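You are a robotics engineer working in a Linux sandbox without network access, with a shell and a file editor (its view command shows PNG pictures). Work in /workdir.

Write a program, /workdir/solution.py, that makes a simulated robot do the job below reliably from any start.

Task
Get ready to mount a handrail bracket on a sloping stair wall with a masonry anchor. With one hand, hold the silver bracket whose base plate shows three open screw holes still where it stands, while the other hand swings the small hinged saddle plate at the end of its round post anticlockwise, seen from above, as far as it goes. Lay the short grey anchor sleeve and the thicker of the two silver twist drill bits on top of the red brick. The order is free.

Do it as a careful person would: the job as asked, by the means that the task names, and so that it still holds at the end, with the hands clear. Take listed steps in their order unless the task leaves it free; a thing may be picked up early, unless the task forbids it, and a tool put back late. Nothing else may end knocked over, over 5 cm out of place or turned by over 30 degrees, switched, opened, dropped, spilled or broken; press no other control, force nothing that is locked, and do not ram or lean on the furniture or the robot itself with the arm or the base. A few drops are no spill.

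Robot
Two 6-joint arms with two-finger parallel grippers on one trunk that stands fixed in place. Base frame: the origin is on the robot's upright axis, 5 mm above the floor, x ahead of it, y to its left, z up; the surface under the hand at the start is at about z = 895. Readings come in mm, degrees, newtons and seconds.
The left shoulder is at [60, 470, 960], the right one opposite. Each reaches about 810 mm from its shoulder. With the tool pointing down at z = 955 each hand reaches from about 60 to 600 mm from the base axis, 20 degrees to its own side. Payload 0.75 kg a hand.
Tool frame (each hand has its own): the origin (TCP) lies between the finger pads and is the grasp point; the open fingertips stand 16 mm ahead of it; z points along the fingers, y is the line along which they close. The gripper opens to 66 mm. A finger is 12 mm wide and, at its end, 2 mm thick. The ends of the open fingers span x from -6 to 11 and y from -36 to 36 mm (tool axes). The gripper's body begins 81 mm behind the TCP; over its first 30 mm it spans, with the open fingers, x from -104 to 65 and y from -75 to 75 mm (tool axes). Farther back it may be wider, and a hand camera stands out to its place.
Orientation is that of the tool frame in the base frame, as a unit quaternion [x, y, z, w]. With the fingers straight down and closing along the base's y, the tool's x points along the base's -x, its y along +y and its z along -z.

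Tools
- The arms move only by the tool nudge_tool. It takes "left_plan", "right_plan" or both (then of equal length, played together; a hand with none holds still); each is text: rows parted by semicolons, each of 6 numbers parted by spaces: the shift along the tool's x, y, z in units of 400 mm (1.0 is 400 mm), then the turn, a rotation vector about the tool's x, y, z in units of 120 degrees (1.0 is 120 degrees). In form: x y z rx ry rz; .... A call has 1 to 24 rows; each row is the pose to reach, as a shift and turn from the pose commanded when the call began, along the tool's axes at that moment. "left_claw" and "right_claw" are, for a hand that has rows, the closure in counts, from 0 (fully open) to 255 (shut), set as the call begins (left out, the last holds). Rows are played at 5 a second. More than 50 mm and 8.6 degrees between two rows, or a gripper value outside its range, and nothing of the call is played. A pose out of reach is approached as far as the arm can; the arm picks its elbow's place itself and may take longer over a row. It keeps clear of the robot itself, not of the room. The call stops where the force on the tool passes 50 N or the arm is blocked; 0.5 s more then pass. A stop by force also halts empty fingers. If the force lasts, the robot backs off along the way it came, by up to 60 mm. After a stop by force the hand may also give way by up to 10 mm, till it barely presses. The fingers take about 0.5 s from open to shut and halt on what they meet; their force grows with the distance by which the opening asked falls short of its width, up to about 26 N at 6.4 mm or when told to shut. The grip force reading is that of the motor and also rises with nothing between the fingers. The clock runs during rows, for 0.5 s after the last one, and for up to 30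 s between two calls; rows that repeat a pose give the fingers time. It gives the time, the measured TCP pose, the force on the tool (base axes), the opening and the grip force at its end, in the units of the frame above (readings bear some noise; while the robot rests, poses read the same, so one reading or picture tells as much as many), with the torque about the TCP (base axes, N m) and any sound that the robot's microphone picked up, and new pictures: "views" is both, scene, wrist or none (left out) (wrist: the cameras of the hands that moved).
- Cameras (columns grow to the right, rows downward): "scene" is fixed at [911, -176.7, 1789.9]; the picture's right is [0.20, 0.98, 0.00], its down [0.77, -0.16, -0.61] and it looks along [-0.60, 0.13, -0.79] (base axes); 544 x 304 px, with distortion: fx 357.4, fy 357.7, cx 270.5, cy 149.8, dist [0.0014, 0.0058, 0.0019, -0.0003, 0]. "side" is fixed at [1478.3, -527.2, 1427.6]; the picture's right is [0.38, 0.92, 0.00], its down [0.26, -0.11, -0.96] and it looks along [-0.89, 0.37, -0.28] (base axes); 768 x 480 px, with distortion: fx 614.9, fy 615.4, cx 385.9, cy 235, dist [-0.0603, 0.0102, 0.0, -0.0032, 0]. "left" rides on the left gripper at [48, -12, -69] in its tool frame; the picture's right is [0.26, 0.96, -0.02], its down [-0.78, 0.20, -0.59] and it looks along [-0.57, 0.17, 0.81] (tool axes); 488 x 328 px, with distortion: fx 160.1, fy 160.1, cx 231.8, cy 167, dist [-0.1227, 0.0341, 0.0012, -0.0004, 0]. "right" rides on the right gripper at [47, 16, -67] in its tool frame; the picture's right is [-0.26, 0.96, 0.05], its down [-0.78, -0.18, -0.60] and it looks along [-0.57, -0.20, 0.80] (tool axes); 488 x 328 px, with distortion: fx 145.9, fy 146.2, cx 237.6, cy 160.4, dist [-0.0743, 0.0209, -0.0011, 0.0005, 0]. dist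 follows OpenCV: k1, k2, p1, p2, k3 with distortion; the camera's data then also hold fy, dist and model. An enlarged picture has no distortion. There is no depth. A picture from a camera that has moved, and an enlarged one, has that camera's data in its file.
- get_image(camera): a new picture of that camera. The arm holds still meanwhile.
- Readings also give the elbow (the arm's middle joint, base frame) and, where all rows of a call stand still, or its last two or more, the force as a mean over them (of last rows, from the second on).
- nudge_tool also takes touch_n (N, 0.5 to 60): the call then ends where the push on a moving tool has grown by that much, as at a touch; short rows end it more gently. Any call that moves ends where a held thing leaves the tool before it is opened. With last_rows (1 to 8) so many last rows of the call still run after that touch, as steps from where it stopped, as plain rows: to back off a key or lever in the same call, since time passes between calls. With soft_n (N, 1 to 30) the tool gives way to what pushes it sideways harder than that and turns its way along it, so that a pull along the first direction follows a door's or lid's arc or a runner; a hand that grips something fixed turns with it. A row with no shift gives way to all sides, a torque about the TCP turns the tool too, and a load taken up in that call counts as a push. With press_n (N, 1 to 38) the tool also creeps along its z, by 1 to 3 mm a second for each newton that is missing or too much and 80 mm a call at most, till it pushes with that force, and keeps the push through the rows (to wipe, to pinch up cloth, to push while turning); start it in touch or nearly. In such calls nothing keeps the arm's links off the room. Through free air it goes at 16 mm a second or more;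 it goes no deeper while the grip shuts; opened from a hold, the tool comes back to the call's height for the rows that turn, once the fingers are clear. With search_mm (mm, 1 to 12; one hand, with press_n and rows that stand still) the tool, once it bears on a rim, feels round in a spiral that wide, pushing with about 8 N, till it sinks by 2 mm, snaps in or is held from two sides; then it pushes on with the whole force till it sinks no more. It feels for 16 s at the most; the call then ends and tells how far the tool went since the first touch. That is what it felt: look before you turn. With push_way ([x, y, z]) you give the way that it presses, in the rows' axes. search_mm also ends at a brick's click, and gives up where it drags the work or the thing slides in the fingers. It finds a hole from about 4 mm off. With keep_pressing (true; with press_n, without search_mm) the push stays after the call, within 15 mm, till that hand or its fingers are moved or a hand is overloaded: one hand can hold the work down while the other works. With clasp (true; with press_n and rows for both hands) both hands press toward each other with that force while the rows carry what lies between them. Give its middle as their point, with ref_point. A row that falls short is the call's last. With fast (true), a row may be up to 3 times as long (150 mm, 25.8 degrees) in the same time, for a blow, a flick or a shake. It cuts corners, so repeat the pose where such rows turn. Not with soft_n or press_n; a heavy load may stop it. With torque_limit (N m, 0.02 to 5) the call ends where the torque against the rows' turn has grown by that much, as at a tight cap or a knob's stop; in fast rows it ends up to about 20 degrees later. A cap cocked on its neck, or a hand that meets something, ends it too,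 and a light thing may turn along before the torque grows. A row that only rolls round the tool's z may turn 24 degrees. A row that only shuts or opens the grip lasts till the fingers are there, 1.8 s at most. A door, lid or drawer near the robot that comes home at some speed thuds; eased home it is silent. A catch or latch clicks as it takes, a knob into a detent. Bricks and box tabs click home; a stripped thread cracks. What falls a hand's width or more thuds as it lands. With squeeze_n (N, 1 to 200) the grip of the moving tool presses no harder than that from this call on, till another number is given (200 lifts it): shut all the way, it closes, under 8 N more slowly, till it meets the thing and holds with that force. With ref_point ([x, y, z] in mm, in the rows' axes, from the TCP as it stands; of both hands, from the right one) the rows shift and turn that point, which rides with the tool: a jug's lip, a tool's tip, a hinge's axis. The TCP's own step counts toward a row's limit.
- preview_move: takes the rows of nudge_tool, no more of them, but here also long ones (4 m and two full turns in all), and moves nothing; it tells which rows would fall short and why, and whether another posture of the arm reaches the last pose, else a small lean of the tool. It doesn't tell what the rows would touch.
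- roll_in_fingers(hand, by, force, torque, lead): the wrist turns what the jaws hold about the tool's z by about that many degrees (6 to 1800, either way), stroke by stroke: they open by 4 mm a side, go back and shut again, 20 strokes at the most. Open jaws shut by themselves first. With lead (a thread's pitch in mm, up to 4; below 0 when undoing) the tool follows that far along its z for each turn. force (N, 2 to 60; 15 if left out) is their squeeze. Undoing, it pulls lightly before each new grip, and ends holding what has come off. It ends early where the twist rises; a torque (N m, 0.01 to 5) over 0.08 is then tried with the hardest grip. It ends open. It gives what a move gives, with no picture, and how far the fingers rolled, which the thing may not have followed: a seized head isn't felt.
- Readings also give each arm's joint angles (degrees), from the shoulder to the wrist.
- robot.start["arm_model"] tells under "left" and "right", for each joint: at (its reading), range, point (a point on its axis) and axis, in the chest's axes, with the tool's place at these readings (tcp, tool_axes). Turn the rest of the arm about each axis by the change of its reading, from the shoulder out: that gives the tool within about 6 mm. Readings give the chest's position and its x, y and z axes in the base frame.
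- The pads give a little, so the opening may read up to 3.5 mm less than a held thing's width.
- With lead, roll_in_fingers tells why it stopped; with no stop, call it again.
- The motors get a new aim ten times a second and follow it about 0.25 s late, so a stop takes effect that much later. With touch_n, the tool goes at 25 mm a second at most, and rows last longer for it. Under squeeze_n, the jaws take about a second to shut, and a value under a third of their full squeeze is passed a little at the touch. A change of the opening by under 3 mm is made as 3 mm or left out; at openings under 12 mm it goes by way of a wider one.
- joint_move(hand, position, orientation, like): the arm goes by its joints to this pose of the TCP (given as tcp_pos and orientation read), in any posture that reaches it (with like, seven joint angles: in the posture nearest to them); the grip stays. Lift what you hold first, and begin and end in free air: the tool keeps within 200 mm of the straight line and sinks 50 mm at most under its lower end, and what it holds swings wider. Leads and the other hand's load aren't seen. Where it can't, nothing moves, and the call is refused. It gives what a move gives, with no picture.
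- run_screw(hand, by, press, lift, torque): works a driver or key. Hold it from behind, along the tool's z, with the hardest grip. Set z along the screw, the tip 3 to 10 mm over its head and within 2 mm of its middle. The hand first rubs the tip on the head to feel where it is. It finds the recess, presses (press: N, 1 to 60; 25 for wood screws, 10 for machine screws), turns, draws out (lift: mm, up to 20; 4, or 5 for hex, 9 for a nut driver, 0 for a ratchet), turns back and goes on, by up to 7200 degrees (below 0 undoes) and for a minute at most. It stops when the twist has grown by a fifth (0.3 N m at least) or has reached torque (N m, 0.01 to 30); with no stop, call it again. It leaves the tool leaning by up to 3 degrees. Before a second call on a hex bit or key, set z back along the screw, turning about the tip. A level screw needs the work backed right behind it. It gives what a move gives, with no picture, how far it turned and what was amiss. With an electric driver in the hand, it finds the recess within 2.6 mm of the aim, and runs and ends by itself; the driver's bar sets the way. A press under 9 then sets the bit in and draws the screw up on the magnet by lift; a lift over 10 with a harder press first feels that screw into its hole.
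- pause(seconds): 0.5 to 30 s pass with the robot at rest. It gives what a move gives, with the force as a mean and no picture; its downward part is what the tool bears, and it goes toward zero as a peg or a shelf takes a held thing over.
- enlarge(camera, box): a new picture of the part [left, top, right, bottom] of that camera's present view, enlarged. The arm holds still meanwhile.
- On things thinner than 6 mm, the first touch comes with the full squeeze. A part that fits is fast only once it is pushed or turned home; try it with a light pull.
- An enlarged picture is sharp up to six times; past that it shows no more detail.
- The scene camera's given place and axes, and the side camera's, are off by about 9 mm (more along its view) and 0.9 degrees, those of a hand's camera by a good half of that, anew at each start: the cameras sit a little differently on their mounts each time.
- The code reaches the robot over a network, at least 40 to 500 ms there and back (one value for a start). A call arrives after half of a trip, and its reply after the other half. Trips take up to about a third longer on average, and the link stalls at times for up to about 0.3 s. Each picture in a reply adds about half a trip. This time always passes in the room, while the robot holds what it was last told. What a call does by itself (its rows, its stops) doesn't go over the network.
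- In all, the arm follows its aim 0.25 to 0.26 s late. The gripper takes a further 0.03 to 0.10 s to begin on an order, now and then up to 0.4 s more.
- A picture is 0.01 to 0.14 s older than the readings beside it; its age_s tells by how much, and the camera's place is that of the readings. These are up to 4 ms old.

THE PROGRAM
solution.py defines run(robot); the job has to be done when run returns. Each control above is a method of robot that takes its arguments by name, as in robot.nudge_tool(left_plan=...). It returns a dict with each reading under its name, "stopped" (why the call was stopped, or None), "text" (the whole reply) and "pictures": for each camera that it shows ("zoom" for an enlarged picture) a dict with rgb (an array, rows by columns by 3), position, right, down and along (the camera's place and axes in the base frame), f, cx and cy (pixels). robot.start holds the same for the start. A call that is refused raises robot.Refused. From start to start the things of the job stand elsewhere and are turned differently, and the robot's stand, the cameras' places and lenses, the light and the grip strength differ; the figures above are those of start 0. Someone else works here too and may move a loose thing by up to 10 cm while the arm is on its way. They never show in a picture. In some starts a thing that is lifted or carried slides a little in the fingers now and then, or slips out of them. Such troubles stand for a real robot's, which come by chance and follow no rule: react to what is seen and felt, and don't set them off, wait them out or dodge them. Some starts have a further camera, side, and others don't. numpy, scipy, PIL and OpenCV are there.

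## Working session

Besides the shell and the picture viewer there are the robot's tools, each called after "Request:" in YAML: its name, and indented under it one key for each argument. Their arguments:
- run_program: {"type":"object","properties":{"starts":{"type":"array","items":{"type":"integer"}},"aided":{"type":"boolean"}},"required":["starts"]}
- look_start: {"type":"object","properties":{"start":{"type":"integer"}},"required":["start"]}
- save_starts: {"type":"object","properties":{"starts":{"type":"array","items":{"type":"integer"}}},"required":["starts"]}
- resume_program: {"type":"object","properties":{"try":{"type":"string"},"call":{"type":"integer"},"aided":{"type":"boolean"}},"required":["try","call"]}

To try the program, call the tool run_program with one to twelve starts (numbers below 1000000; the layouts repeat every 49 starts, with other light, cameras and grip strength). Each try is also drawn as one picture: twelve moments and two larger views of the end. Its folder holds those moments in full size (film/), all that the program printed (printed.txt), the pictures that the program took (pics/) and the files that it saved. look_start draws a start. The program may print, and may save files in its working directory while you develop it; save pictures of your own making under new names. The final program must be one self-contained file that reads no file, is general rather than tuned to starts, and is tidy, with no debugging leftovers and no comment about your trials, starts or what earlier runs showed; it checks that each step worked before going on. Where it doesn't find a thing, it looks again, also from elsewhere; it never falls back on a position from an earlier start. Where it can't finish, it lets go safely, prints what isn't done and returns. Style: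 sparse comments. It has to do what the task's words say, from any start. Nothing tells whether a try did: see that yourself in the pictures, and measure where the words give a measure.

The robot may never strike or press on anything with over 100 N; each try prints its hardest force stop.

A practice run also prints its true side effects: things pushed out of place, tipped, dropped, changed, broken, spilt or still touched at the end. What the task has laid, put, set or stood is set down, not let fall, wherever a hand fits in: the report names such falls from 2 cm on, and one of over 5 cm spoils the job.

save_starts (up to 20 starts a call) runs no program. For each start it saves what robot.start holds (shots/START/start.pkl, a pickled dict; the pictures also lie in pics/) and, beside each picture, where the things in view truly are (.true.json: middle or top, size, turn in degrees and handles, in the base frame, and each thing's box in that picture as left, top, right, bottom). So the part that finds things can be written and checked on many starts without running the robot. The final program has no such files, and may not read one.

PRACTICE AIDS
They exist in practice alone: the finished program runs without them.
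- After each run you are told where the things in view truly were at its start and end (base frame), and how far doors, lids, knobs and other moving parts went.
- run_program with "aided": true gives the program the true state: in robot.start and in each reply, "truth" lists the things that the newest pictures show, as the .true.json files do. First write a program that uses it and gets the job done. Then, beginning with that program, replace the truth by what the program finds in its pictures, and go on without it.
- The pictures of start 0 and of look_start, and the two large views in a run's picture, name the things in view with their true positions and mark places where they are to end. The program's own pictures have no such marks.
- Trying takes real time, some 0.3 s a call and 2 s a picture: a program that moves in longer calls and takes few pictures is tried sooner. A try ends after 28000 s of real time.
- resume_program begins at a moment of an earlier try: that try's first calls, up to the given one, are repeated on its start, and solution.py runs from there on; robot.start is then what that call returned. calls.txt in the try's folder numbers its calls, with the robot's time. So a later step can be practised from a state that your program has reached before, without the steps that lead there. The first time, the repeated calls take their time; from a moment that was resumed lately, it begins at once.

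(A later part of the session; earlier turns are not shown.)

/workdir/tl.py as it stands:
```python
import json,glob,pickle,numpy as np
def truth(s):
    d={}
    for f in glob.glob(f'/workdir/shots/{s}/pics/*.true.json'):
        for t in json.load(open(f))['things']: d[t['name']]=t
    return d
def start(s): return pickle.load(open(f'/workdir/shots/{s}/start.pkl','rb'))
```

View /workdir/v/sc0.png

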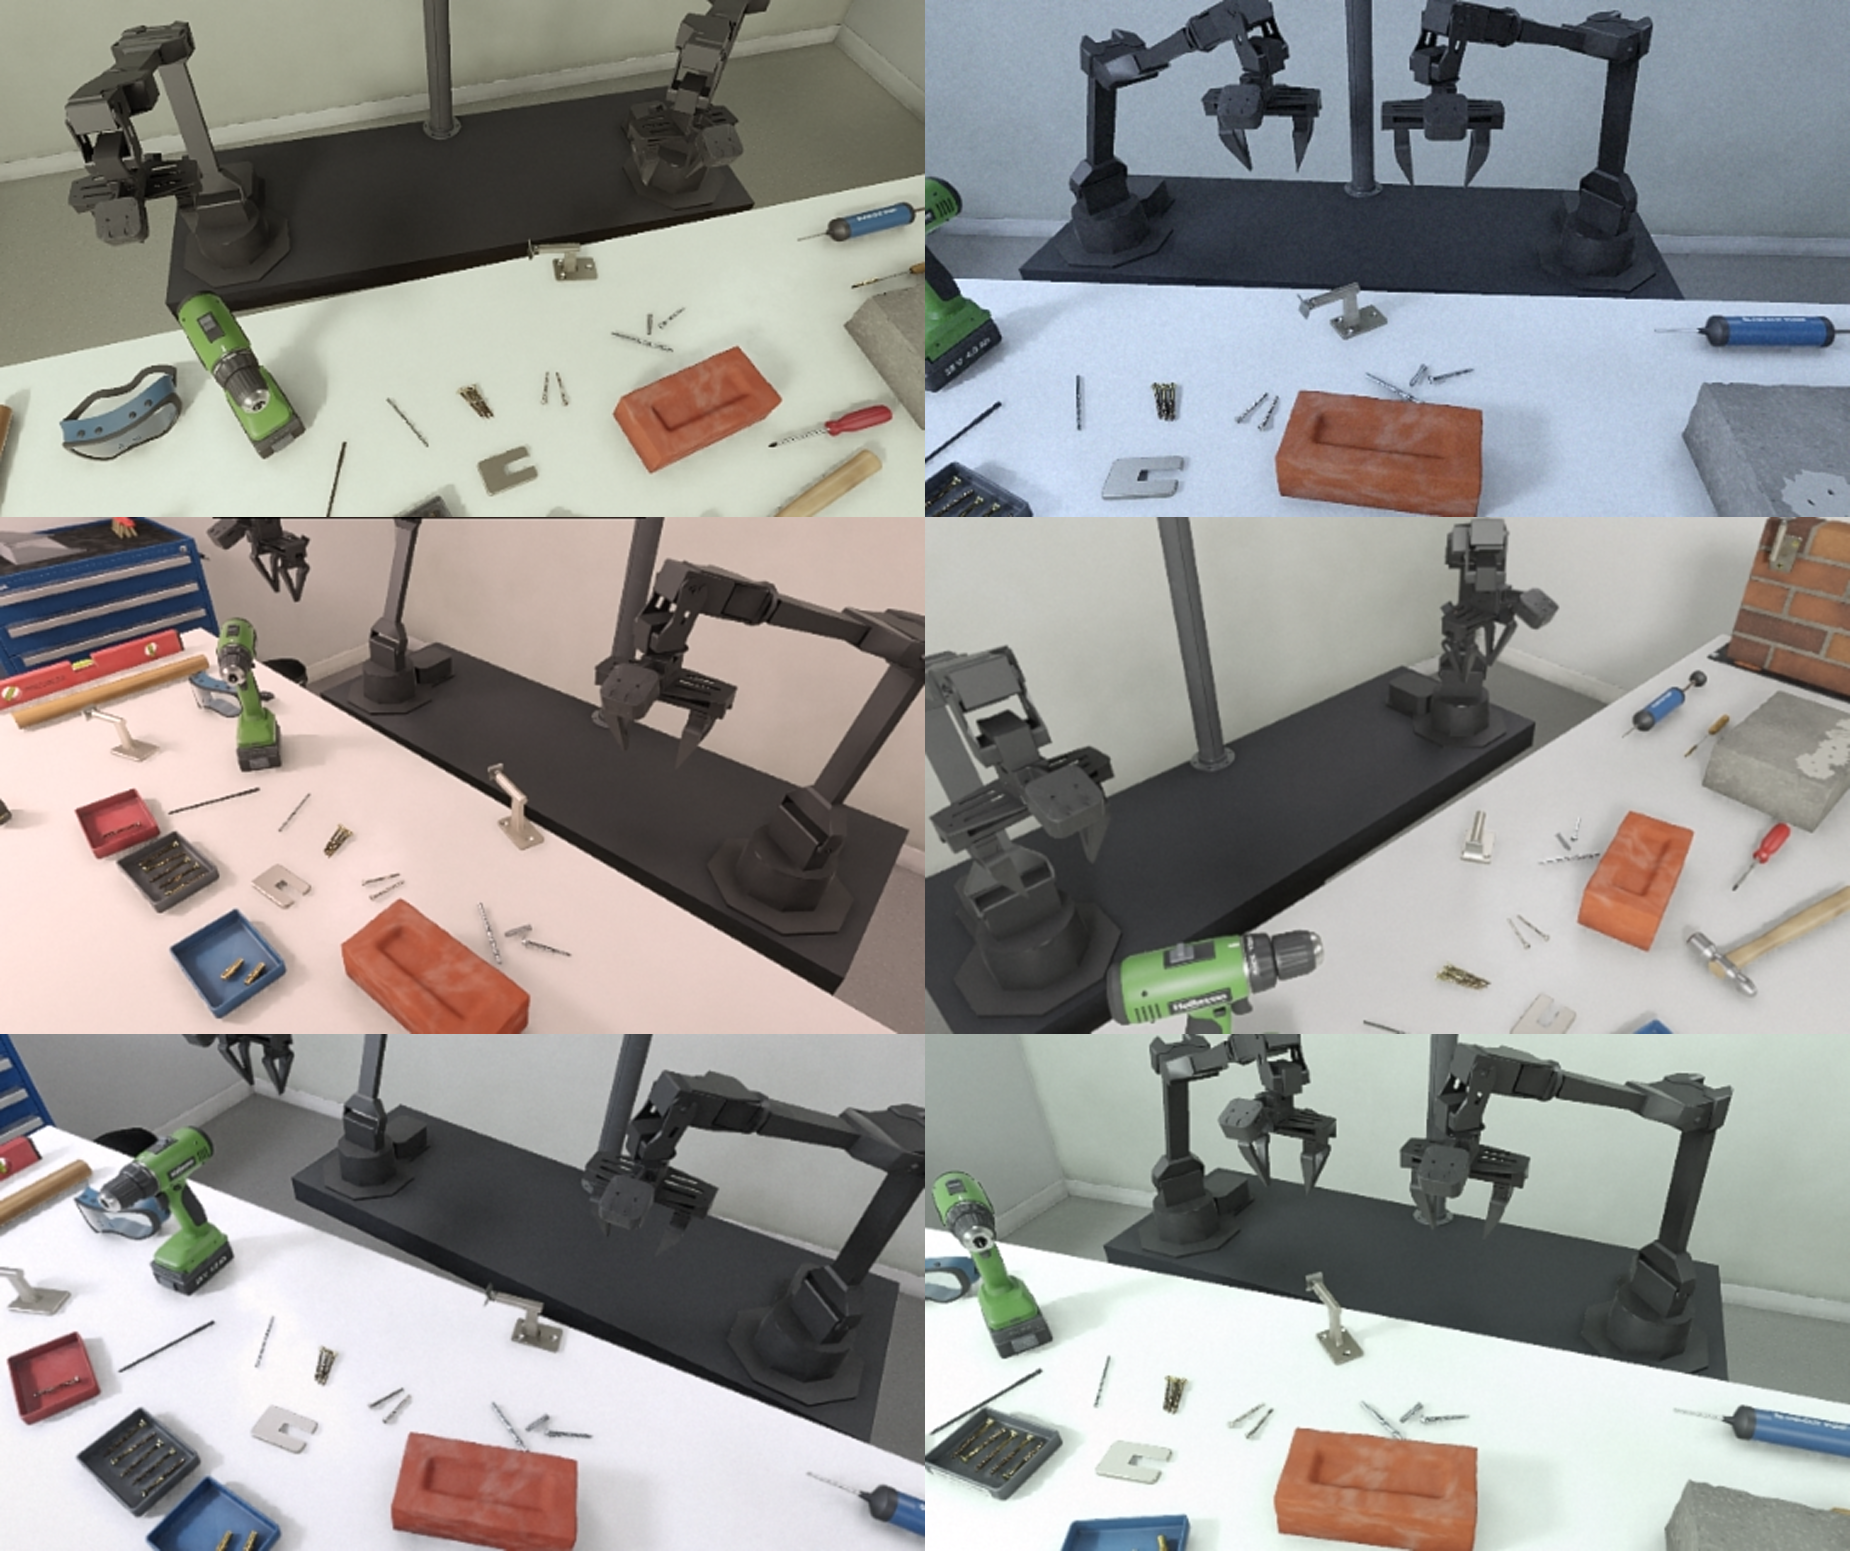

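Request:
save_starts:
  starts: [20,21,22,23,24,25,26,27,28,29,30,31,32,33,34,35,36,37,38]

```text
shots/20: start.pkl, pics/000_scene.true.json, pics/000_right.true.json, pics/000_left.true.json, pics/000_side.true.json
shots/21: start.pkl, pics/000_scene.true.json, pics/000_right.true.json, pics/000_left.true.json, pics/000_side.true.json
shots/22: start.pkl, pics/000_scene.true.json, pics/000_right.true.json, pics/000_left.true.json, pics/000_side.true.json
shots/23: start.pkl, pics/000_scene.true.json, pics/000_right.true.json, pics/000_left.true.json, pics/000_side.true.json
shots/24: start.pkl, pics/000_scene.true.json, pics/000_right.true.json, pics/000_left.true.json, pics/000_side.true.json
shots/25: start.pkl, pics/000_scene.true.json, pics/000_right.true.json, pics/000_left.true.json, pics/000_side.true.json
shots/26: start.pkl, pics/000_scene.true.json, pics/000_right.true.json, pics/000_left.true.json, pics/000_side.true.json
shots/27: start.pkl, pics/000_scene.true.json, pics/000_right.true.json, pics/000_left.true.json, pics/000_side.true.json
shots/28: start.pkl, pics/000_scene.true.json, pics/000_right.true.json, pics/000_left.true.json, pics/000_side.true.json
shots/29: start.pkl, pics/000_scene.true.json, pics/000_right.true.json, pics/000_left.true.json, pics/000_side.true.json
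shots/30: start.pkl, pics/000_scene.true.json, pics/000_right.true.json, pics/000_left.true.json, pics/000_side.true.json
shots/31: start.pkl, pics/000_scene.true.json, pics/000_right.true.json, pics/000_left.true.json, pics/000_side.true.json
shots/32: start.pkl, pics/000_scene.true.json, pics/000_right.true.json, pics/000_left.true.json, pics/000_side.true.json
shots/33: start.pkl, pics/000_scene.true.json, pics/000_right.true.json, pics/000_left.true.json, pics/000_side.true.json
shots/34: start.pkl, pics/000_scene.true.json, pics/000_right.true.json, pics/000_left.true.json, pics/000_side.true.json
shots/35: start.pkl, pics/000_scene.true.json, pics/000_right.true.json, pics/000_left.true.json, pics/000_side.true.json
shots/36: start.pkl, pics/000_scene.true.json, pics/000_right.true.json, pics/000_left.true.json, pics/000_side.true.json
shots/37: start.pkl, pics/000_scene.true.json, pics/000_right.true.json, pics/000_left.true.json, pics/000_side.true.json
shots/38: start.pkl, pics/000_scene.true.json, pics/000_right.true.json, pics/000_left.true.json, pics/000_side.true.json
```

```bash
cd /workdir; python3 -c "
from tl import *
for i in range(39):
    t=truth(i); s=start(i)
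    o=f'{i:2d} {len(s[\"pictures\"])} '
    for n in ['bare handrail bracket','lead anchor','thick masonry bit','brick','hammer drill','covered handrail bracket','thin masonry bit']:
        if n in t: o+='| %4d %4d %4d '%(*t[n]['centre'][:2],t[n]['yaw'])
        else: o+='|      -         '
    print(o, t['brick']['foot_top_z'][0], t['brick']['size'][0], np.round(s['right_tcp_pos']))
"
```

```text
 0 4 |  303  136  172 |  445  239 -114 |  475  213  -30 |  610  236  102 |  458 -409  116 |      -         |      -          895.0 215.0 [ 300. -470. 1157.]
 1 4 |  362   46 -144 |  461  152 -115 |  490  127  -31 |  612  119   87 |      -         |      -         |  541 -277  -62  892.0 215.0 [ 284.  -61. 1115.]
 2 4 |  299  107  160 |  467  244 -118 |  495  217  -34 |  615  229   91 |  454 -400  146 |  632 -580 -161 |      -          902.0 215.0 [ 300. -470. 1157.]
 3 4 |  413   80 -149 |  498  195 -118 |  526  168  -34 |  631  176  102 |  478 -434  151 |      -         |      -          906.0 215.0 [ 300. -470. 1158.]
 4 4 |  341   94 -165 |  481  186 -111 |  512  162  -27 |  622  185  114 |  519 -454   97 |      -         |      -          909.0 215.0 [ 300. -470. 1157.]
 5 4 |  336   14  141 |  438  175 -111 |  468  152  -27 |  583  189  -76 |      -         |      -         |  543 -248  -58  902.0 215.0 [ 277.  -88. 1127.]
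 6 4 |  354 -124  170 |  487  -32 -121 |  514  -60  -36 |  628  -57  100 |  432 -676   82 |      -         |  525 -467  -67  894.0 215.0 [ 384. -348. 1119.]
 7 4 |  368   96  148 |  517  235 -113 |  547  210  -29 |  669  219   94 |  543 -398  121 |      -         |      -          908.0 215.0 [ 300. -470. 1157.]
 8 4 |  317   37 -177 |  446  202 -111 |  477  179  -27 |  595  211  101 |      -         |      -         |  555 -220  -58  897.0 215.0 [ 286.  -47. 1122.]
 9 4 |  458  111  120 |  570  209 -122 |  596  180  -38 |  703  161  -94 |  489 -432  106 |      -         |      -          904.0 215.0 [ 300. -470. 1157.]
10 4 |  373   11 -176 |  447  118 -118 |  475   91  -34 |  595  106   99 |  425 -511   52 |      -         |  503 -315  -65  893.0 215.0 [ 274.  -98. 1118.]
11 4 |  379  182 -117 |  527  300 -115 |  556  274  -31 |  674  281  102 |  526 -358  140 |      -         |      -          900.0 215.0 [ 300. -471. 1158.]
12 4 |  411   85  177 |  469  219 -114 |  499  194  -30 |  613  186   79 |  487 -404   48 |      -         |  558 -208  -60  896.0 215.0 [ 286.  -48. 1120.]
13 4 |  450   65  175 |  493  184 -110 |  524  161  -26 |  640  179   96 |      -         |      -         |  611 -237  -57  899.0 215.0 [ 284.  -61. 1123.]
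14 4 |  366  113 -174 |  485  216 -115 |  514  190  -31 |  645  276   93 |  475 -424   93 |      -         |      -          908.0 215.0 [ 301. -470. 1158.]
15 4 |  350   58 -169 |  458  209 -117 |  487  183  -33 |  619  190   95 |  453 -427  127 |      -         |      -          901.0 215.0 [ 300. -470. 1157.]
16 4 |  402  -89  116 |  485   55 -113 |  515   30  -29 |  630  114  112 |      -         |      -         |      -          896.0 215.0 [ 273.  -99. 1120.]
17 4 |  446   49 -175 |  503  207 -120 |  530  179  -36 |  635  213 -106 |  449 -438   77 |      -         |  545 -227  -67  907.0 215.0 [ 279.  -78. 1131.]
18 4 |  375  -18  137 |  479   61 -113 |  509   36  -29 |  636   46   97 |      -         |      -         |      -          890.0 215.0 [ 266. -114. 1115.]
19 4 |  374   88  119 |  465  171 -119 |  493  144  -35 |  620  142   81 |      -         |      -         |  518 -263  -65  904.0 215.0 [ 286.  -54. 1127.]
20 4 |  331  144  153 |  444  215 -111 |  476  192  -27 |  587  317  108 |  495 -413   62 |      -         |  555 -207  -58  904.0 215.0 [ 300. -470. 1157.]
21 4 |  351   68  138 |  460  177 -121 |  487  149  -37 |  610  121 -104 |      -         |      -         |  495 -258  -68  896.0 215.0 [ 278.  -85. 1120.]
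22 4 |  340  127 -174 |  434  160 -112 |  464  136  -28 |  590  154   90 |  468 -477  101 |      -         |  535 -264  -59  893.0 215.0 [ 300. -470. 1157.]
23 4 |  339  125  112 |  454  258 -111 |  485  235  -27 |  591  256  -79 |  502 -377  156 |      -         |      -          895.0 215.0 [ 300. -470. 1158.]
24 4 |  367   56 -117 |  480  177 -113 |  510  152  -29 |  615  165  -84 |      -         |      -         |  577 -249  -59  893.0 215.0 [ 287.  -44. 1117.]
25 4 |  356    2  177 |  456  129 -121 |  482  101  -37 |  597  146  -94 |      -         |      -         |  492 -306  -67  903.0 215.0 [ 284.  -64. 1126.]
26 4 |  398   69 -177 |  466  182 -119 |  494  155  -35 |  604  216  -94 |  434 -464   48 |      -         |  515 -251  -66  895.0 215.0 [ 280.  -78. 1119.]
27 4 |  387  -21  146 |  473   68 -113 |  503   44  -28 |  624   61  103 |  512 -566   56 |      -         |  571 -357  -59  890.0 215.0 [ 310. -171. 1115.]
28 4 |  310  104 -168 |  463  202 -115 |  493  177  -31 |  622  206   95 |  464 -431   70 |      -         |      -          905.0 215.0 [ 300. -470. 1157.]
29 4 |  333   98 -155 |  474  203 -116 |  502  177  -32 |  635  186   92 |  466 -449   52 |      -         |  543 -228  -63  910.0 215.0 [ 285.  -54. 1134.]
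30 4 |  355  165  140 |  493  210 -117 |  521  184  -33 |  640  187   74 |  477 -424   80 |      -         |      -          895.0 215.0 [ 300. -470. 1158.]
31 4 |  390  107  170 |  492  212 -123 |  517  183  -39 |  645  167  101 |  398 -424  112 |      -         |      -          897.0 215.0 [ 300. -471. 1158.]
32 4 |  362 -103  132 |  461  -68 -122 |  487  -97  -38 |  603 -124   79 |      -         |      -         |      -          904.0 215.0 [ 279. -219. 1129.]
33 4 |  367  124 -128 |  513  251 -122 |  539  222  -38 |  653  241   72 |  442 -389   43 |  610 -584 -166 |      -          899.0 215.0 [ 300. -470. 1157.]
34 4 |  374  144 -132 |  468  210 -111 |  498  186  -27 |  610  235  -86 |  505 -431  112 |      -         |  575 -214  -58  893.0 215.0 [ 288.  -38. 1114.]
35 4 |  369  146 -124 |  452  230 -115 |  481  204  -31 |  608  233  105 |  455 -416   68 |      -         |      -          896.0 215.0 [ 300. -470. 1157.]
36 4 |  382  203 -139 |  497  291 -118 |  525  264  -34 |  657  283   92 |  479 -350  108 |      -         |      -          895.0 215.0 [ 300. -470. 1158.]
37 4 |  361  187  153 |  460  257 -110 |  491  235  -26 |  594  274  -88 |  534 -376   53 |      -         |      -          900.0 215.0 [ 300. -470. 1158.]
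38 4 |  405 -519 -126 |  472 -379 -117 |  501 -405  -33 |  606 -375  102 |      -         |      -         |      -          904.0 215.0 [ 277. -409. 1130.]
```

```bash
cd /workdir; python3 -c "
import cv2,numpy as np
from tl import *
ims=[cv2.imread(f'shots/{i}/pics/000_scene.png') for i in (38,6,32,7,8,9,11,12,13,17,19,36)]
cv2.imwrite(f'v/a.png',np.vstack([np.hstack(ims[i:i+3]) for i in (0,3,6,9)]))
s=start(38); print(s['text']); print(s['arm_model']['left']['point'])
for n,t in truth(38).items(): print(n,t['centre'],t.get('size'))
for i in range(39):
  for n,t in truth(i).items():
    if n in('thin masonry bit','concrete screw','hole brush','bracket cover plate','covered handrail bracket') and i<3: print(i,n,t['centre'],t.get('size'))
"
```

```text
clock: 0.0
left_tcp_pos: [300.2, 470.0, 1157.2]
left_orientation: [-0.001, 1.0, 0.0, -0.004]
left_wrist_force: [0.1, 0.9, -0.7]
left_wrist_torque: [-0.03, 0.03, 0.02]
left_gripper_width: 65.9
left_grip_force: 0.0
left_joint angles: [0.0, -19.3, 0.0, 91.0, 0.0, 108.8, 0.1]
left_elbow: [16.9, 470.0, 1262.9]
right_tcp_pos: [277.1, -409.0, 1130.3]
right_orientation: [-0.001, 1.0, 0.0, -0.002]
right_wrist_force: [-0.6, -0.4, 0.2]
right_wrist_torque: [0.03, -0.03, 0.04]
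right_gripper_width: 65.9
right_grip_force: 0.0
right_joint angles: [15.6, -23.5, 0.0, 99.7, 0.1, 104.1, 15.5]
right_elbow: [-3.0, -488.1, 1259.0]
chest position: [0.0, -0.1, 960.1]
chest axes: [[1.0, 0.0, 0.0], [0.0, 1.0, 0.0], [0.0, 0.0, 1.0]]
[[60.0, 470.0, -48.0], [60.0, 470.0, 0.0], [60.0, 470.0, 0.0], [17.2, 470.0, 302.8], [207.1, 469.9, 365.6], [302.1, 469.9, 396.9], [301.1, 469.9, 292.2]]
bare handrail bracket [405.0, -519.0, 941.0] [48.0, 110.0, 74.0]
bracket saddle [458.0, -559.0, 970.0] None
lead anchor [472.0, -379.0, 908.0] [10.0, 10.0, 38.0]
brick [606.0, -375.0, 936.0] [215.0, 102.0, 65.0]
thick masonry bit [501.0, -405.0, 907.0] [8.0, 8.0, 102.0]
concrete screw [689.0, 520.0, 1146.0] [12.0, 12.0, 60.0]
mounted handrail bracket [689.0, 460.0, 1189.0] [48.0, 110.0, 74.0]
left wall bracket saddle [409.0, 431.0, 1256.0] None
pointed pan-head screw [467.0, -333.0, 908.0] [11.0, 11.0, 67.0]
pump plunger [371.0, 290.0, 924.0] None
machine screw [537.0, -587.0, 907.0] [10.0, 10.0, 58.0]
right wall bracket saddle [689.0, 431.0, 1256.0] None
1 concrete screw [536.0, -175.0, 896.0] [12.0, 12.0, 60.0]
1 thin masonry bit [541.0, -277.0, 894.0] [5.0, 5.0, 102.0]
1 bracket cover plate [646.0, -146.0, 895.0] [51.0, 79.0, 7.0]
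2 covered handrail bracket [632.0, -580.0, 939.0] [48.0, 110.0, 74.0]
```

View /workdir/v/a.png

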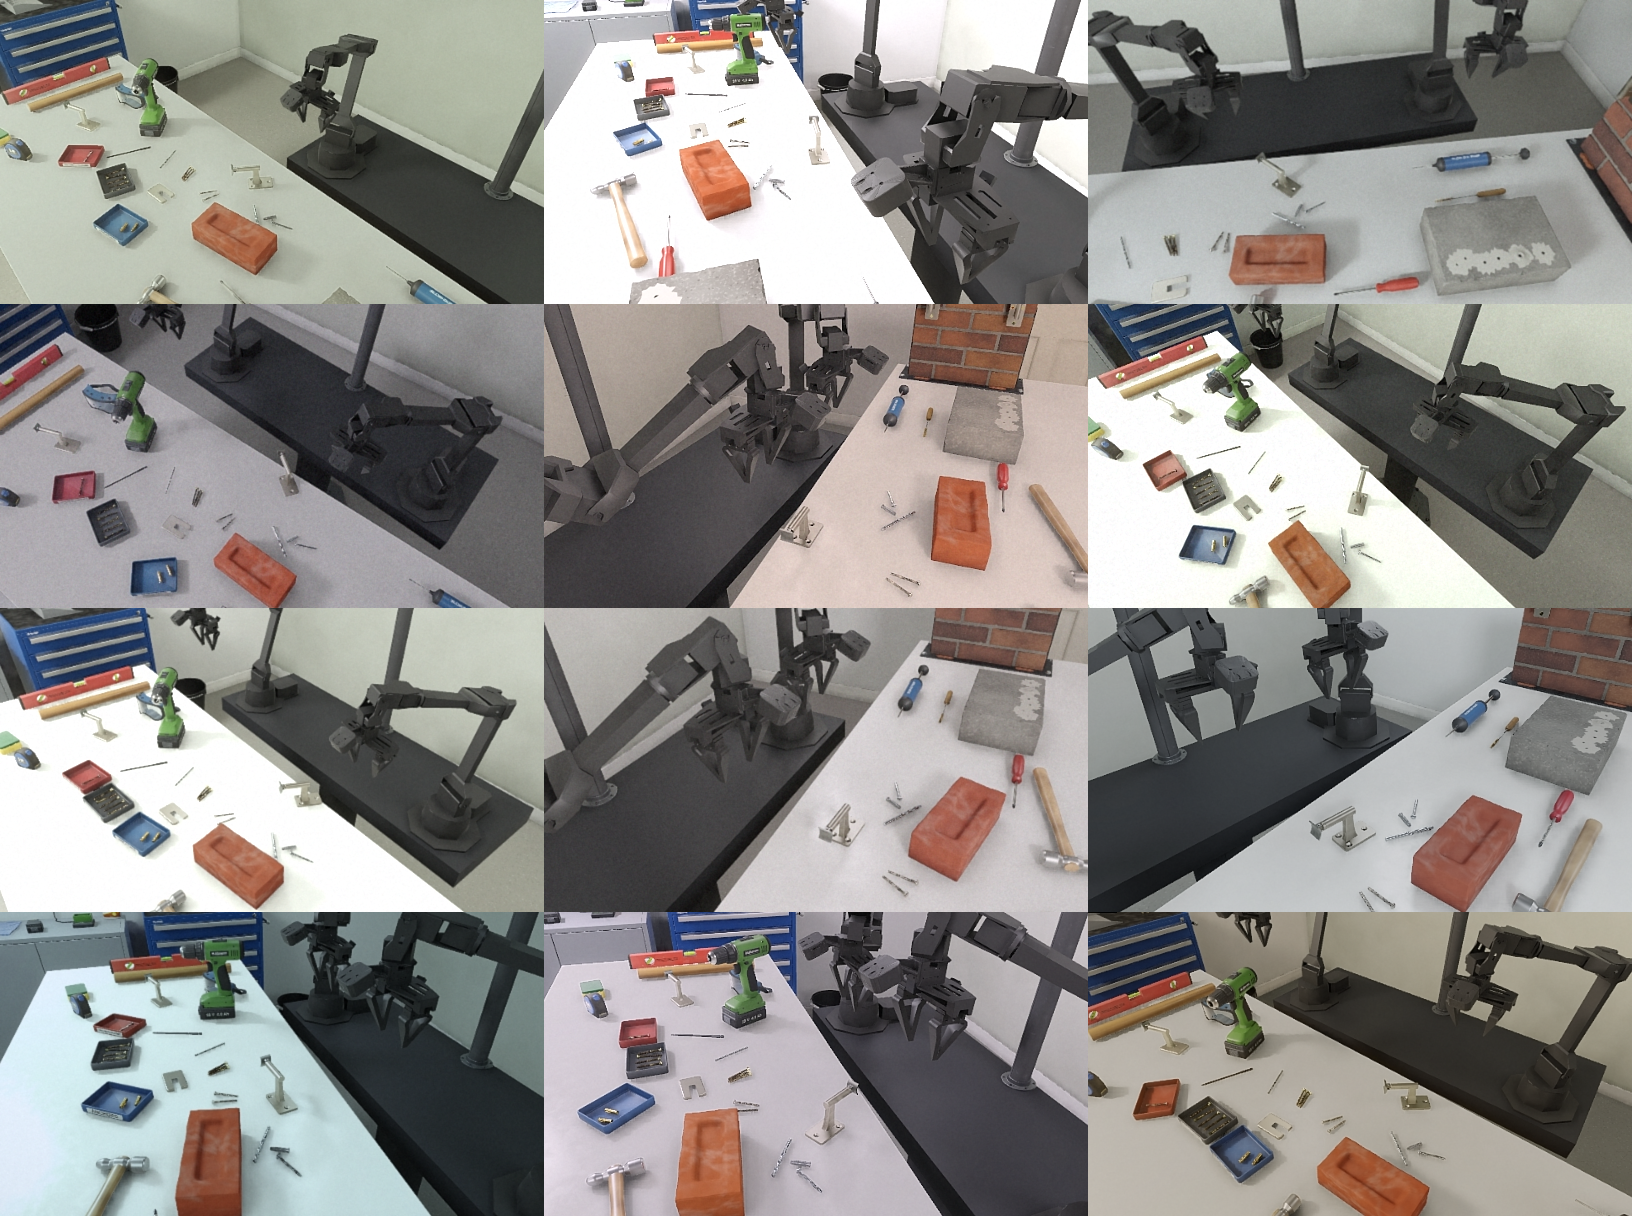

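```bash
cd /workdir; cat > solution.py <<'E'
import numpy as np, pickle
def proj(c,p):
    d=np.asarray(p,float)-c['position']; z=d@c['along']
    return np.array([c['cx']+c['f']*(d@c['right'])/z, c['cy']+c['f']*(d@c['down'])/z])
def run(robot):
    T={t['name']:t for t in robot.start['truth']}
    P=robot.start['pictures']
    for cam in('scene','side'):
        for n in('bare handrail bracket','lead anchor','brick'):
            u=proj(P[cam],T[n]['centre']); w=45 if n!='brick' else 75
            r=robot.enlarge(camera=cam,box=[int(u[0]-w),int(u[1]-w*.7),int(u[0]+w),int(u[1]+w*.7)])
            z=r['pictures']['zoom']; print(z['rgb'].shape,{k:v for k,v in z.items() if k!='rgb'})
    print(r.keys(), r['text'][:600])
    r=robot.enlarge(camera='left',box=[0,0,488,328]); print(r['pictures']['zoom']['rgb'].shape,r['pictures']['zoom']['f'])
    r=robot.enlarge(camera='left',box=[150,70,310,210]); print(r['pictures']['zoom']['rgb'].shape,r['pictures']['zoom']['f'])
    r=robot.nudge_tool(left_plan='0 0 0 0 0 0',left_claw=255,views='wrist'); print({k:v for k,v in r.items() if k not in('pictures','truth')})
    r=robot.enlarge(camera='left',box=[150,70,310,210])
    r=robot.preview_move(left_plan='0 0 0.1 0 0 0; 0 -2 0.1 0 0 0'); print({k:v for k,v in r.items() if k not in('pictures','truth')})
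    for h in('left','right'):
        for cam in('scene','side'):
            u=proj(P[cam],np.array(robot.start[h+'_tcp_pos'])+[0,0,60]); w=55
            robot.enlarge(camera=cam,box=[int(u[0]-w),int(u[1]-w),int(u[0]+w),int(u[1]+w)])
E
```

```text
(no output)
```

Request:
run_program:
  starts: [1,8]
  aided: true

```text
start 1: the program crashed; ended at 1 s after 3 calls; force stops 0; side effects: none; picture: runs/003_start1/film.png
truly, at the start (base frame, mm): bare handrail bracket middle [362.0, 46.0, 929.0], turned -144.0 degrees; bracket saddle middle [401.0, -8.0, 958.0], turned to -0.0 degrees (shut -40.0, open 40.0); lead anchor middle [461.0, 152.0, 896.0], turned -115.0 degrees; brick middle [612.0, 119.0, 924.0], turned 87.0 degrees; thick masonry bit middle [490.0, 127.0, 896.0], turned -31.0 degrees; pointed pan-head screw middle [454.0, 198.0, 896.0], turned 27.0 degrees; machine screw middle [533.0, -54.0, 896.0], turned 66.0 degrees; machine screw middle [540.0, -30.0, 896.0], turned 84.0 degrees; concrete screw middle [535.0, -157.0, 896.0], turned -70.0 degrees; concrete screw middle [536.0, -166.0, 896.0], turned -65.0 degrees; concrete screw middle [536.0, -175.0, 896.0], turned -61.0 degrees; thin masonry bit middle [541.0, -277.0, 894.0], turned -62.0 degrees; bracket cover plate middle [646.0, -146.0, 895.0], turned 8.0 degrees
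truly, at the end (base frame, mm): bare handrail bracket middle [362.0, 46.0, 929.0], turned -144.0 degrees; bracket saddle middle [401.0, -8.0, 958.0], turned to -0.0 degrees (shut -40.0, open 40.0); lead anchor middle [461.0, 152.0, 896.0], turned -115.0 degrees; brick middle [612.0, 119.0, 924.0], turned 87.0 degrees; thick masonry bit middle [490.0, 127.0, 896.0], turned -31.0 degrees; pointed pan-head screw middle [454.0, 198.0, 896.0], turned 27.0 degrees; machine screw middle [533.0, -54.0, 896.0], turned 66.0 degrees; machine screw middle [540.0, -30.0, 896.0], turned 84.0 degrees; concrete screw middle [535.0, -157.0, 896.0], turned -70.0 degrees; concrete screw middle [536.0, -166.0, 896.0], turned -65.0 degrees; concrete screw middle [536.0, -175.0, 896.0], turned -61.0 degrees; thin masonry bit middle [541.0, -277.0, 894.0], turned -62.0 degrees; bracket cover plate middle [646.0, -146.0, 895.0], turned 8.0 degrees
truly, parts that move: bracket saddle turns from -40 (shut) to 40 (open) degrees: -0 at the start, -0 to -0 on the way, -0 at the end
(307, 544, 3) {'position': array([1043.1,  152. , 1454.3]), 'right': array([-0.0947,  0.9955,  0.    ]), 'down': array([ 0.5499,  0.0523, -0.8336]), 'along': array([-0.8298, -0.079 , -0.5524]), 'f': 1728.6, 'cx': 355.2, 'cy': 38.5, 'age_s': 0.096}
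(307, 544, 3) {'position': array([1043.1,  152. , 1454.3]), 'right': array([-0.0947,  0.9955,  0.    ]), 'down': array([ 0.5499,  0.0523, -0.8336]), 'along': array([-0.8298, -0.079 , -0.5524]), 'f': 1726.4, 'cx': 155.5, 'cy': -161.3, 'age_s': 0.07}
Traceback (most recent call last):
  File "solution.py", line 11, in run
    r=robot.enlarge(camera=cam,box=[int(u[0]-w),int(u[1]-w*.7),int(u[0]+w),int(u[1]+w*.7)])
Refused: 320 is not a number from 0 to 304

start 8: the program ran to its end; ended at 7 s after 15 calls; force stops 0; side effects: none; picture: runs/003_start8/film.png
truly, at the start (base frame, mm): bare handrail bracket middle [317.0, 37.0, 934.0], turned -177.0 degrees; bracket saddle middle [321.0, -30.0, 963.0], turned to -0.0 degrees (shut -40.0, open 40.0); lead anchor middle [446.0, 202.0, 902.0], turned -111.0 degrees; brick middle [595.0, 211.0, 930.0], turned 101.0 degrees; thick masonry bit middle [477.0, 179.0, 901.0], turned -27.0 degrees; pointed pan-head screw middle [436.0, 248.0, 902.0], turned 31.0 degrees; machine screw middle [532.0, 2.0, 901.0], turned 70.0 degrees; concrete screw middle [541.0, -100.0, 902.0], turned -66.0 degrees; concrete screw middle [543.0, -109.0, 902.0], turned -61.0 degrees; concrete screw middle [543.0, -119.0, 902.0], turned -57.0 degrees; machine screw middle [537.0, 26.0, 901.0], turned 88.0 degrees; thin masonry bit middle [555.0, -220.0, 900.0], turned -58.0 degrees; bracket cover plate middle [650.0, -83.0, 901.0], turned 12.0 degrees; drill speed slider middle [506.0, -439.0, 1141.0], slid to 0.0 (shut 0.0, open 12.0); drill direction switch middle [525.0, -427.0, 1078.0], slid to -0.0 (shut -5.0, open 5.0); drill mode collar middle [561.0, -404.0, 1107.0], turned to 45.0 degrees (shut 0.0, open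 90.0)
truly, at the end (base frame, mm): bare handrail bracket middle [317.0, 37.0, 934.0], turned -177.0 degrees; bracket saddle middle [321.0, -30.0, 963.0], turned to -0.0 degrees (shut -40.0, open 40.0); lead anchor middle [446.0, 202.0, 902.0], turned -111.0 degrees; brick middle [595.0, 211.0, 930.0], turned 101.0 degrees; thick masonry bit middle [477.0, 179.0, 901.0], turned -27.0 degrees; pointed pan-head screw middle [436.0, 248.0, 902.0], turned 31.0 degrees; machine screw middle [532.0, 2.0, 901.0], turned 70.0 degrees; concrete screw middle [541.0, -100.0, 902.0], turned -66.0 degrees; concrete screw middle [543.0, -109.0, 902.0], turned -61.0 degrees; concrete screw middle [543.0, -119.0, 902.0], turned -57.0 degrees; machine screw middle [537.0, 26.0, 901.0], turned 88.0 degrees; thin masonry bit middle [555.0, -220.0, 900.0], turned -58.0 degrees; bracket cover plate middle [650.0, -83.0, 901.0], turned 12.0 degrees; drill speed slider middle [506.0, -439.0, 1141.0], slid to 0.0 (shut 0.0, open 12.0); drill direction switch middle [525.0, -427.0, 1078.0], slid to -0.0 (shut -5.0, open 5.0); drill mode collar middle [561.0, -404.0, 1107.0], turned to 45.0 degrees (shut 0.0, open 90.0)
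truly, parts that move: bracket saddle turns from -40 (shut) to 40 (open) degrees: -0 at the start, -0 to -0 on the way, -0 at the end; drill speed slider slides from 0 (shut) to 12 (open) mm: 0 at the start, 0 to 0 on the way, 0 at the end; drill direction switch slides from -5 (shut) to 5 (open) mm: -0 at the start, -0 to -0 on the way, -0 at the end; drill mode collar turns from 0 (shut) to 90 (open) degrees: 45 at the start, 45 to 45 on the way, 45 at the end
9434]), 'along': array([-0.4237, -0.8429, -0.3316]), 'f': 2819.3, 'cx': 762.5, 'cy': -529.6, 'age_s': 0.094}
dict_keys(['stopped', 'text', '4.41 times; it has an f, cx and cy of its own', 'truth', 'pictures']) 4.41 times; it has an f, cx and cy of its own
(327, 488, 3) 129.3
(327, 488, 3) 316.1
{'stopped': None, 'text': "clock: 4.7\nleft_tcp_pos: [292.9, 200.2, 1122.5]\nleft_orientation: [0.0, 1.0, 0.005, -0.004]\nleft_wrist_force: [-2.1, 1.3, -2.3]\nleft_mean force: [-0.77, 0.54, -1.07]\nleft_wrist_torque: [-0.04, -0.12, 0.04]\nleft_gripper_width: 0.0\nleft_grip_force: 19.9\nleft_joint angles: [49.2, 1.2, 0.0, 76.6, 0.0, 102.9, 49.2]\nleft_elbow: [103.0, 420.0, 1259.0]\nright_tcp_pos: [286.1, -47.0, 1121.0]\nright_orientation: [-0.002, 1.0, -0.006, -0.005]\nright_wrist_force: [-8.4, -13.1, -11.8]\nright_mean force: [-7.84, -14.37, -12.01]\nright_wrist_torque: [0.29, -0.27, -0.02]\nright_gripper_width: 66.0\nright_grip_force: 0.0\nright_joint angles: [61.8, 36.1, 0.0, 23.2, 0.3, 121.6, 61.7]\nright_elbow: [166.2, -272.1, 1167.0]\nleft joints allow a turn about the tool's z of: [220.0, -120.0]\nchest position: [0.1, 0.1, 959.9]\nchest axes: [[1.0, 0.0, 0.0], [0.0, 1.0, 0.0], [0.0, 0.0, 1.0]]", 'clock': 4.7, 'left_tcp_pos': [292.9, 200.2, 1122.5], 'left_orientation': [0.0, 1.0, 0.005, -0.004], 'left_wrist_force':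 [-2.1, 1.3, -2.3], 'left_mean force': [-0.77, 0.54, -1.07], 'left_wrist_torque': [-0.04, -0.12, 0.04], 'left_gripper_width': 0.0, 'left_grip_force': 19.9, 'left_joint angles': [49.2, 1.2, 0.0, 76.6, 0.0, 102.9, 49.2], 'left_elbow': [103.0, 420.0, 1259.0], 'right_tcp_pos': [286.1, -47.0, 1121.0], 'right_orientation': [-0.002, 1.0, -0.006, -0.005], 'right_wrist_force': [-8.4, -13.1, -11.8], 'right_mean force': [-7.84, -14.37, -12.01], 'right_wrist_torque': [0.29, -0.27, -0.02], 'right_gripper_width': 66.0, 'right_grip_force': 0.0, 'right_joint angles': [61.8, 36.1, 0.0, 23.2, 0.3, 121.6, 61.7], 'right_elbow': [166.2, -272.1, 1167.0], "left joints allow a turn about the tool's z of": [220.0, -120.0], 'chest position': [0.1, 0.1, 959.9], 'chest axes': [[1.0, 0.0, 0.0], [0.0, 1.0, 0.0], [0.0, 0.0, 1.0]]}
{'stopped': None, 'text': 'left hand would fall short: row 2 (row 2: the arm would meet the other arm; short by 667.0 mm and 0.0 degrees; no clear posture reaches the last pose from here)', 'left hand would fall short': 'row 2 (row 2: the arm would meet the other arm; short by 667.0 mm and 0.0 degrees; no clear posture reaches the last pose from here)'}
```

```bash
cd /workdir; ls runs/003_start8 runs/003_start8/pics | tr '\n' ' '; cat runs/003_start8/calls.txt | head -5; cat > mont.py <<'E'
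import sys,cv2,numpy as np
def montage(ims,cols,out,scale=1,labels=None):
    ims=[cv2.imread(i) if isinstance(i,str) else i for i in ims]
    ims=[cv2.resize(i,None,fx=scale,fy=scale,interpolation=cv2.INTER_AREA if scale<1 else cv2.INTER_CUBIC) for i in ims]
    h=max(i.shape[0] for i in ims); w=max(i.shape[1] for i in ims)
    rows=-(-len(ims)//cols); M=np.zeros((rows*h,cols*w,3),np.uint8)
    for k,i in enumerate(ims):
        if i.ndim==2: i=cv2.cvtColor(i,cv2.COLOR_GRAY2BGR)
        M[k//cols*h:k//cols*h+i.shape[0],k%cols*w:k%cols*w+i.shape[1]]=i
        if labels: cv2.putText(M,str(labels[k]),(k%cols*w+3,k//cols*h+14),0,.45,(255,0,255),1)
    cv2.imwrite(out,M)
if __name__=='__main__':
    fs=sys.argv[3:]
    montage(fs,int(sys.argv[1]),'/workdir/v/a.png',float(sys.argv[2]),[f.split('/')[1].split('_')[-1][5:]+':'+f.split('/')[-1][:-4] for f in fs])
E
python3 mont.py 3 1 runs/003_start1/pics/*zoom.png $(ls runs/003_start8/pics/*zoom.png | head -10)
```

```text
runs/003_start8: calls.txt film film.png pics printed.txt solution.py  runs/003_start8/pics: 000_left.json 000_left.png 000_right.json 000_right.png 000_scene.json 000_scene.png 000_side.json 000_side.png 001_zoom.json 001_zoom.png 002_zoom.json 002_zoom.png 003_zoom.json 003_zoom.png 004_zoom.json 004_zoom.png 005_zoom.json 005_zoom.png 006_zoom.json 006_zoom.png 007_zoom.json 007_zoom.png 008_zoom.json 008_zoom.png 009_left.json 009_left.png 010_zoom.json 010_zoom.png 013_zoom.json 013_zoom.png 014_zoom.json 014_zoom.png 015_zoom.json 015_zoom.png 016_zoom.json 016_zoom.png 1 0.2 s enlarge
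2 0.6 s enlarge
3 1.1 s enlarge
4 1.5 s enlarge
5 1.9 s enlarge
```

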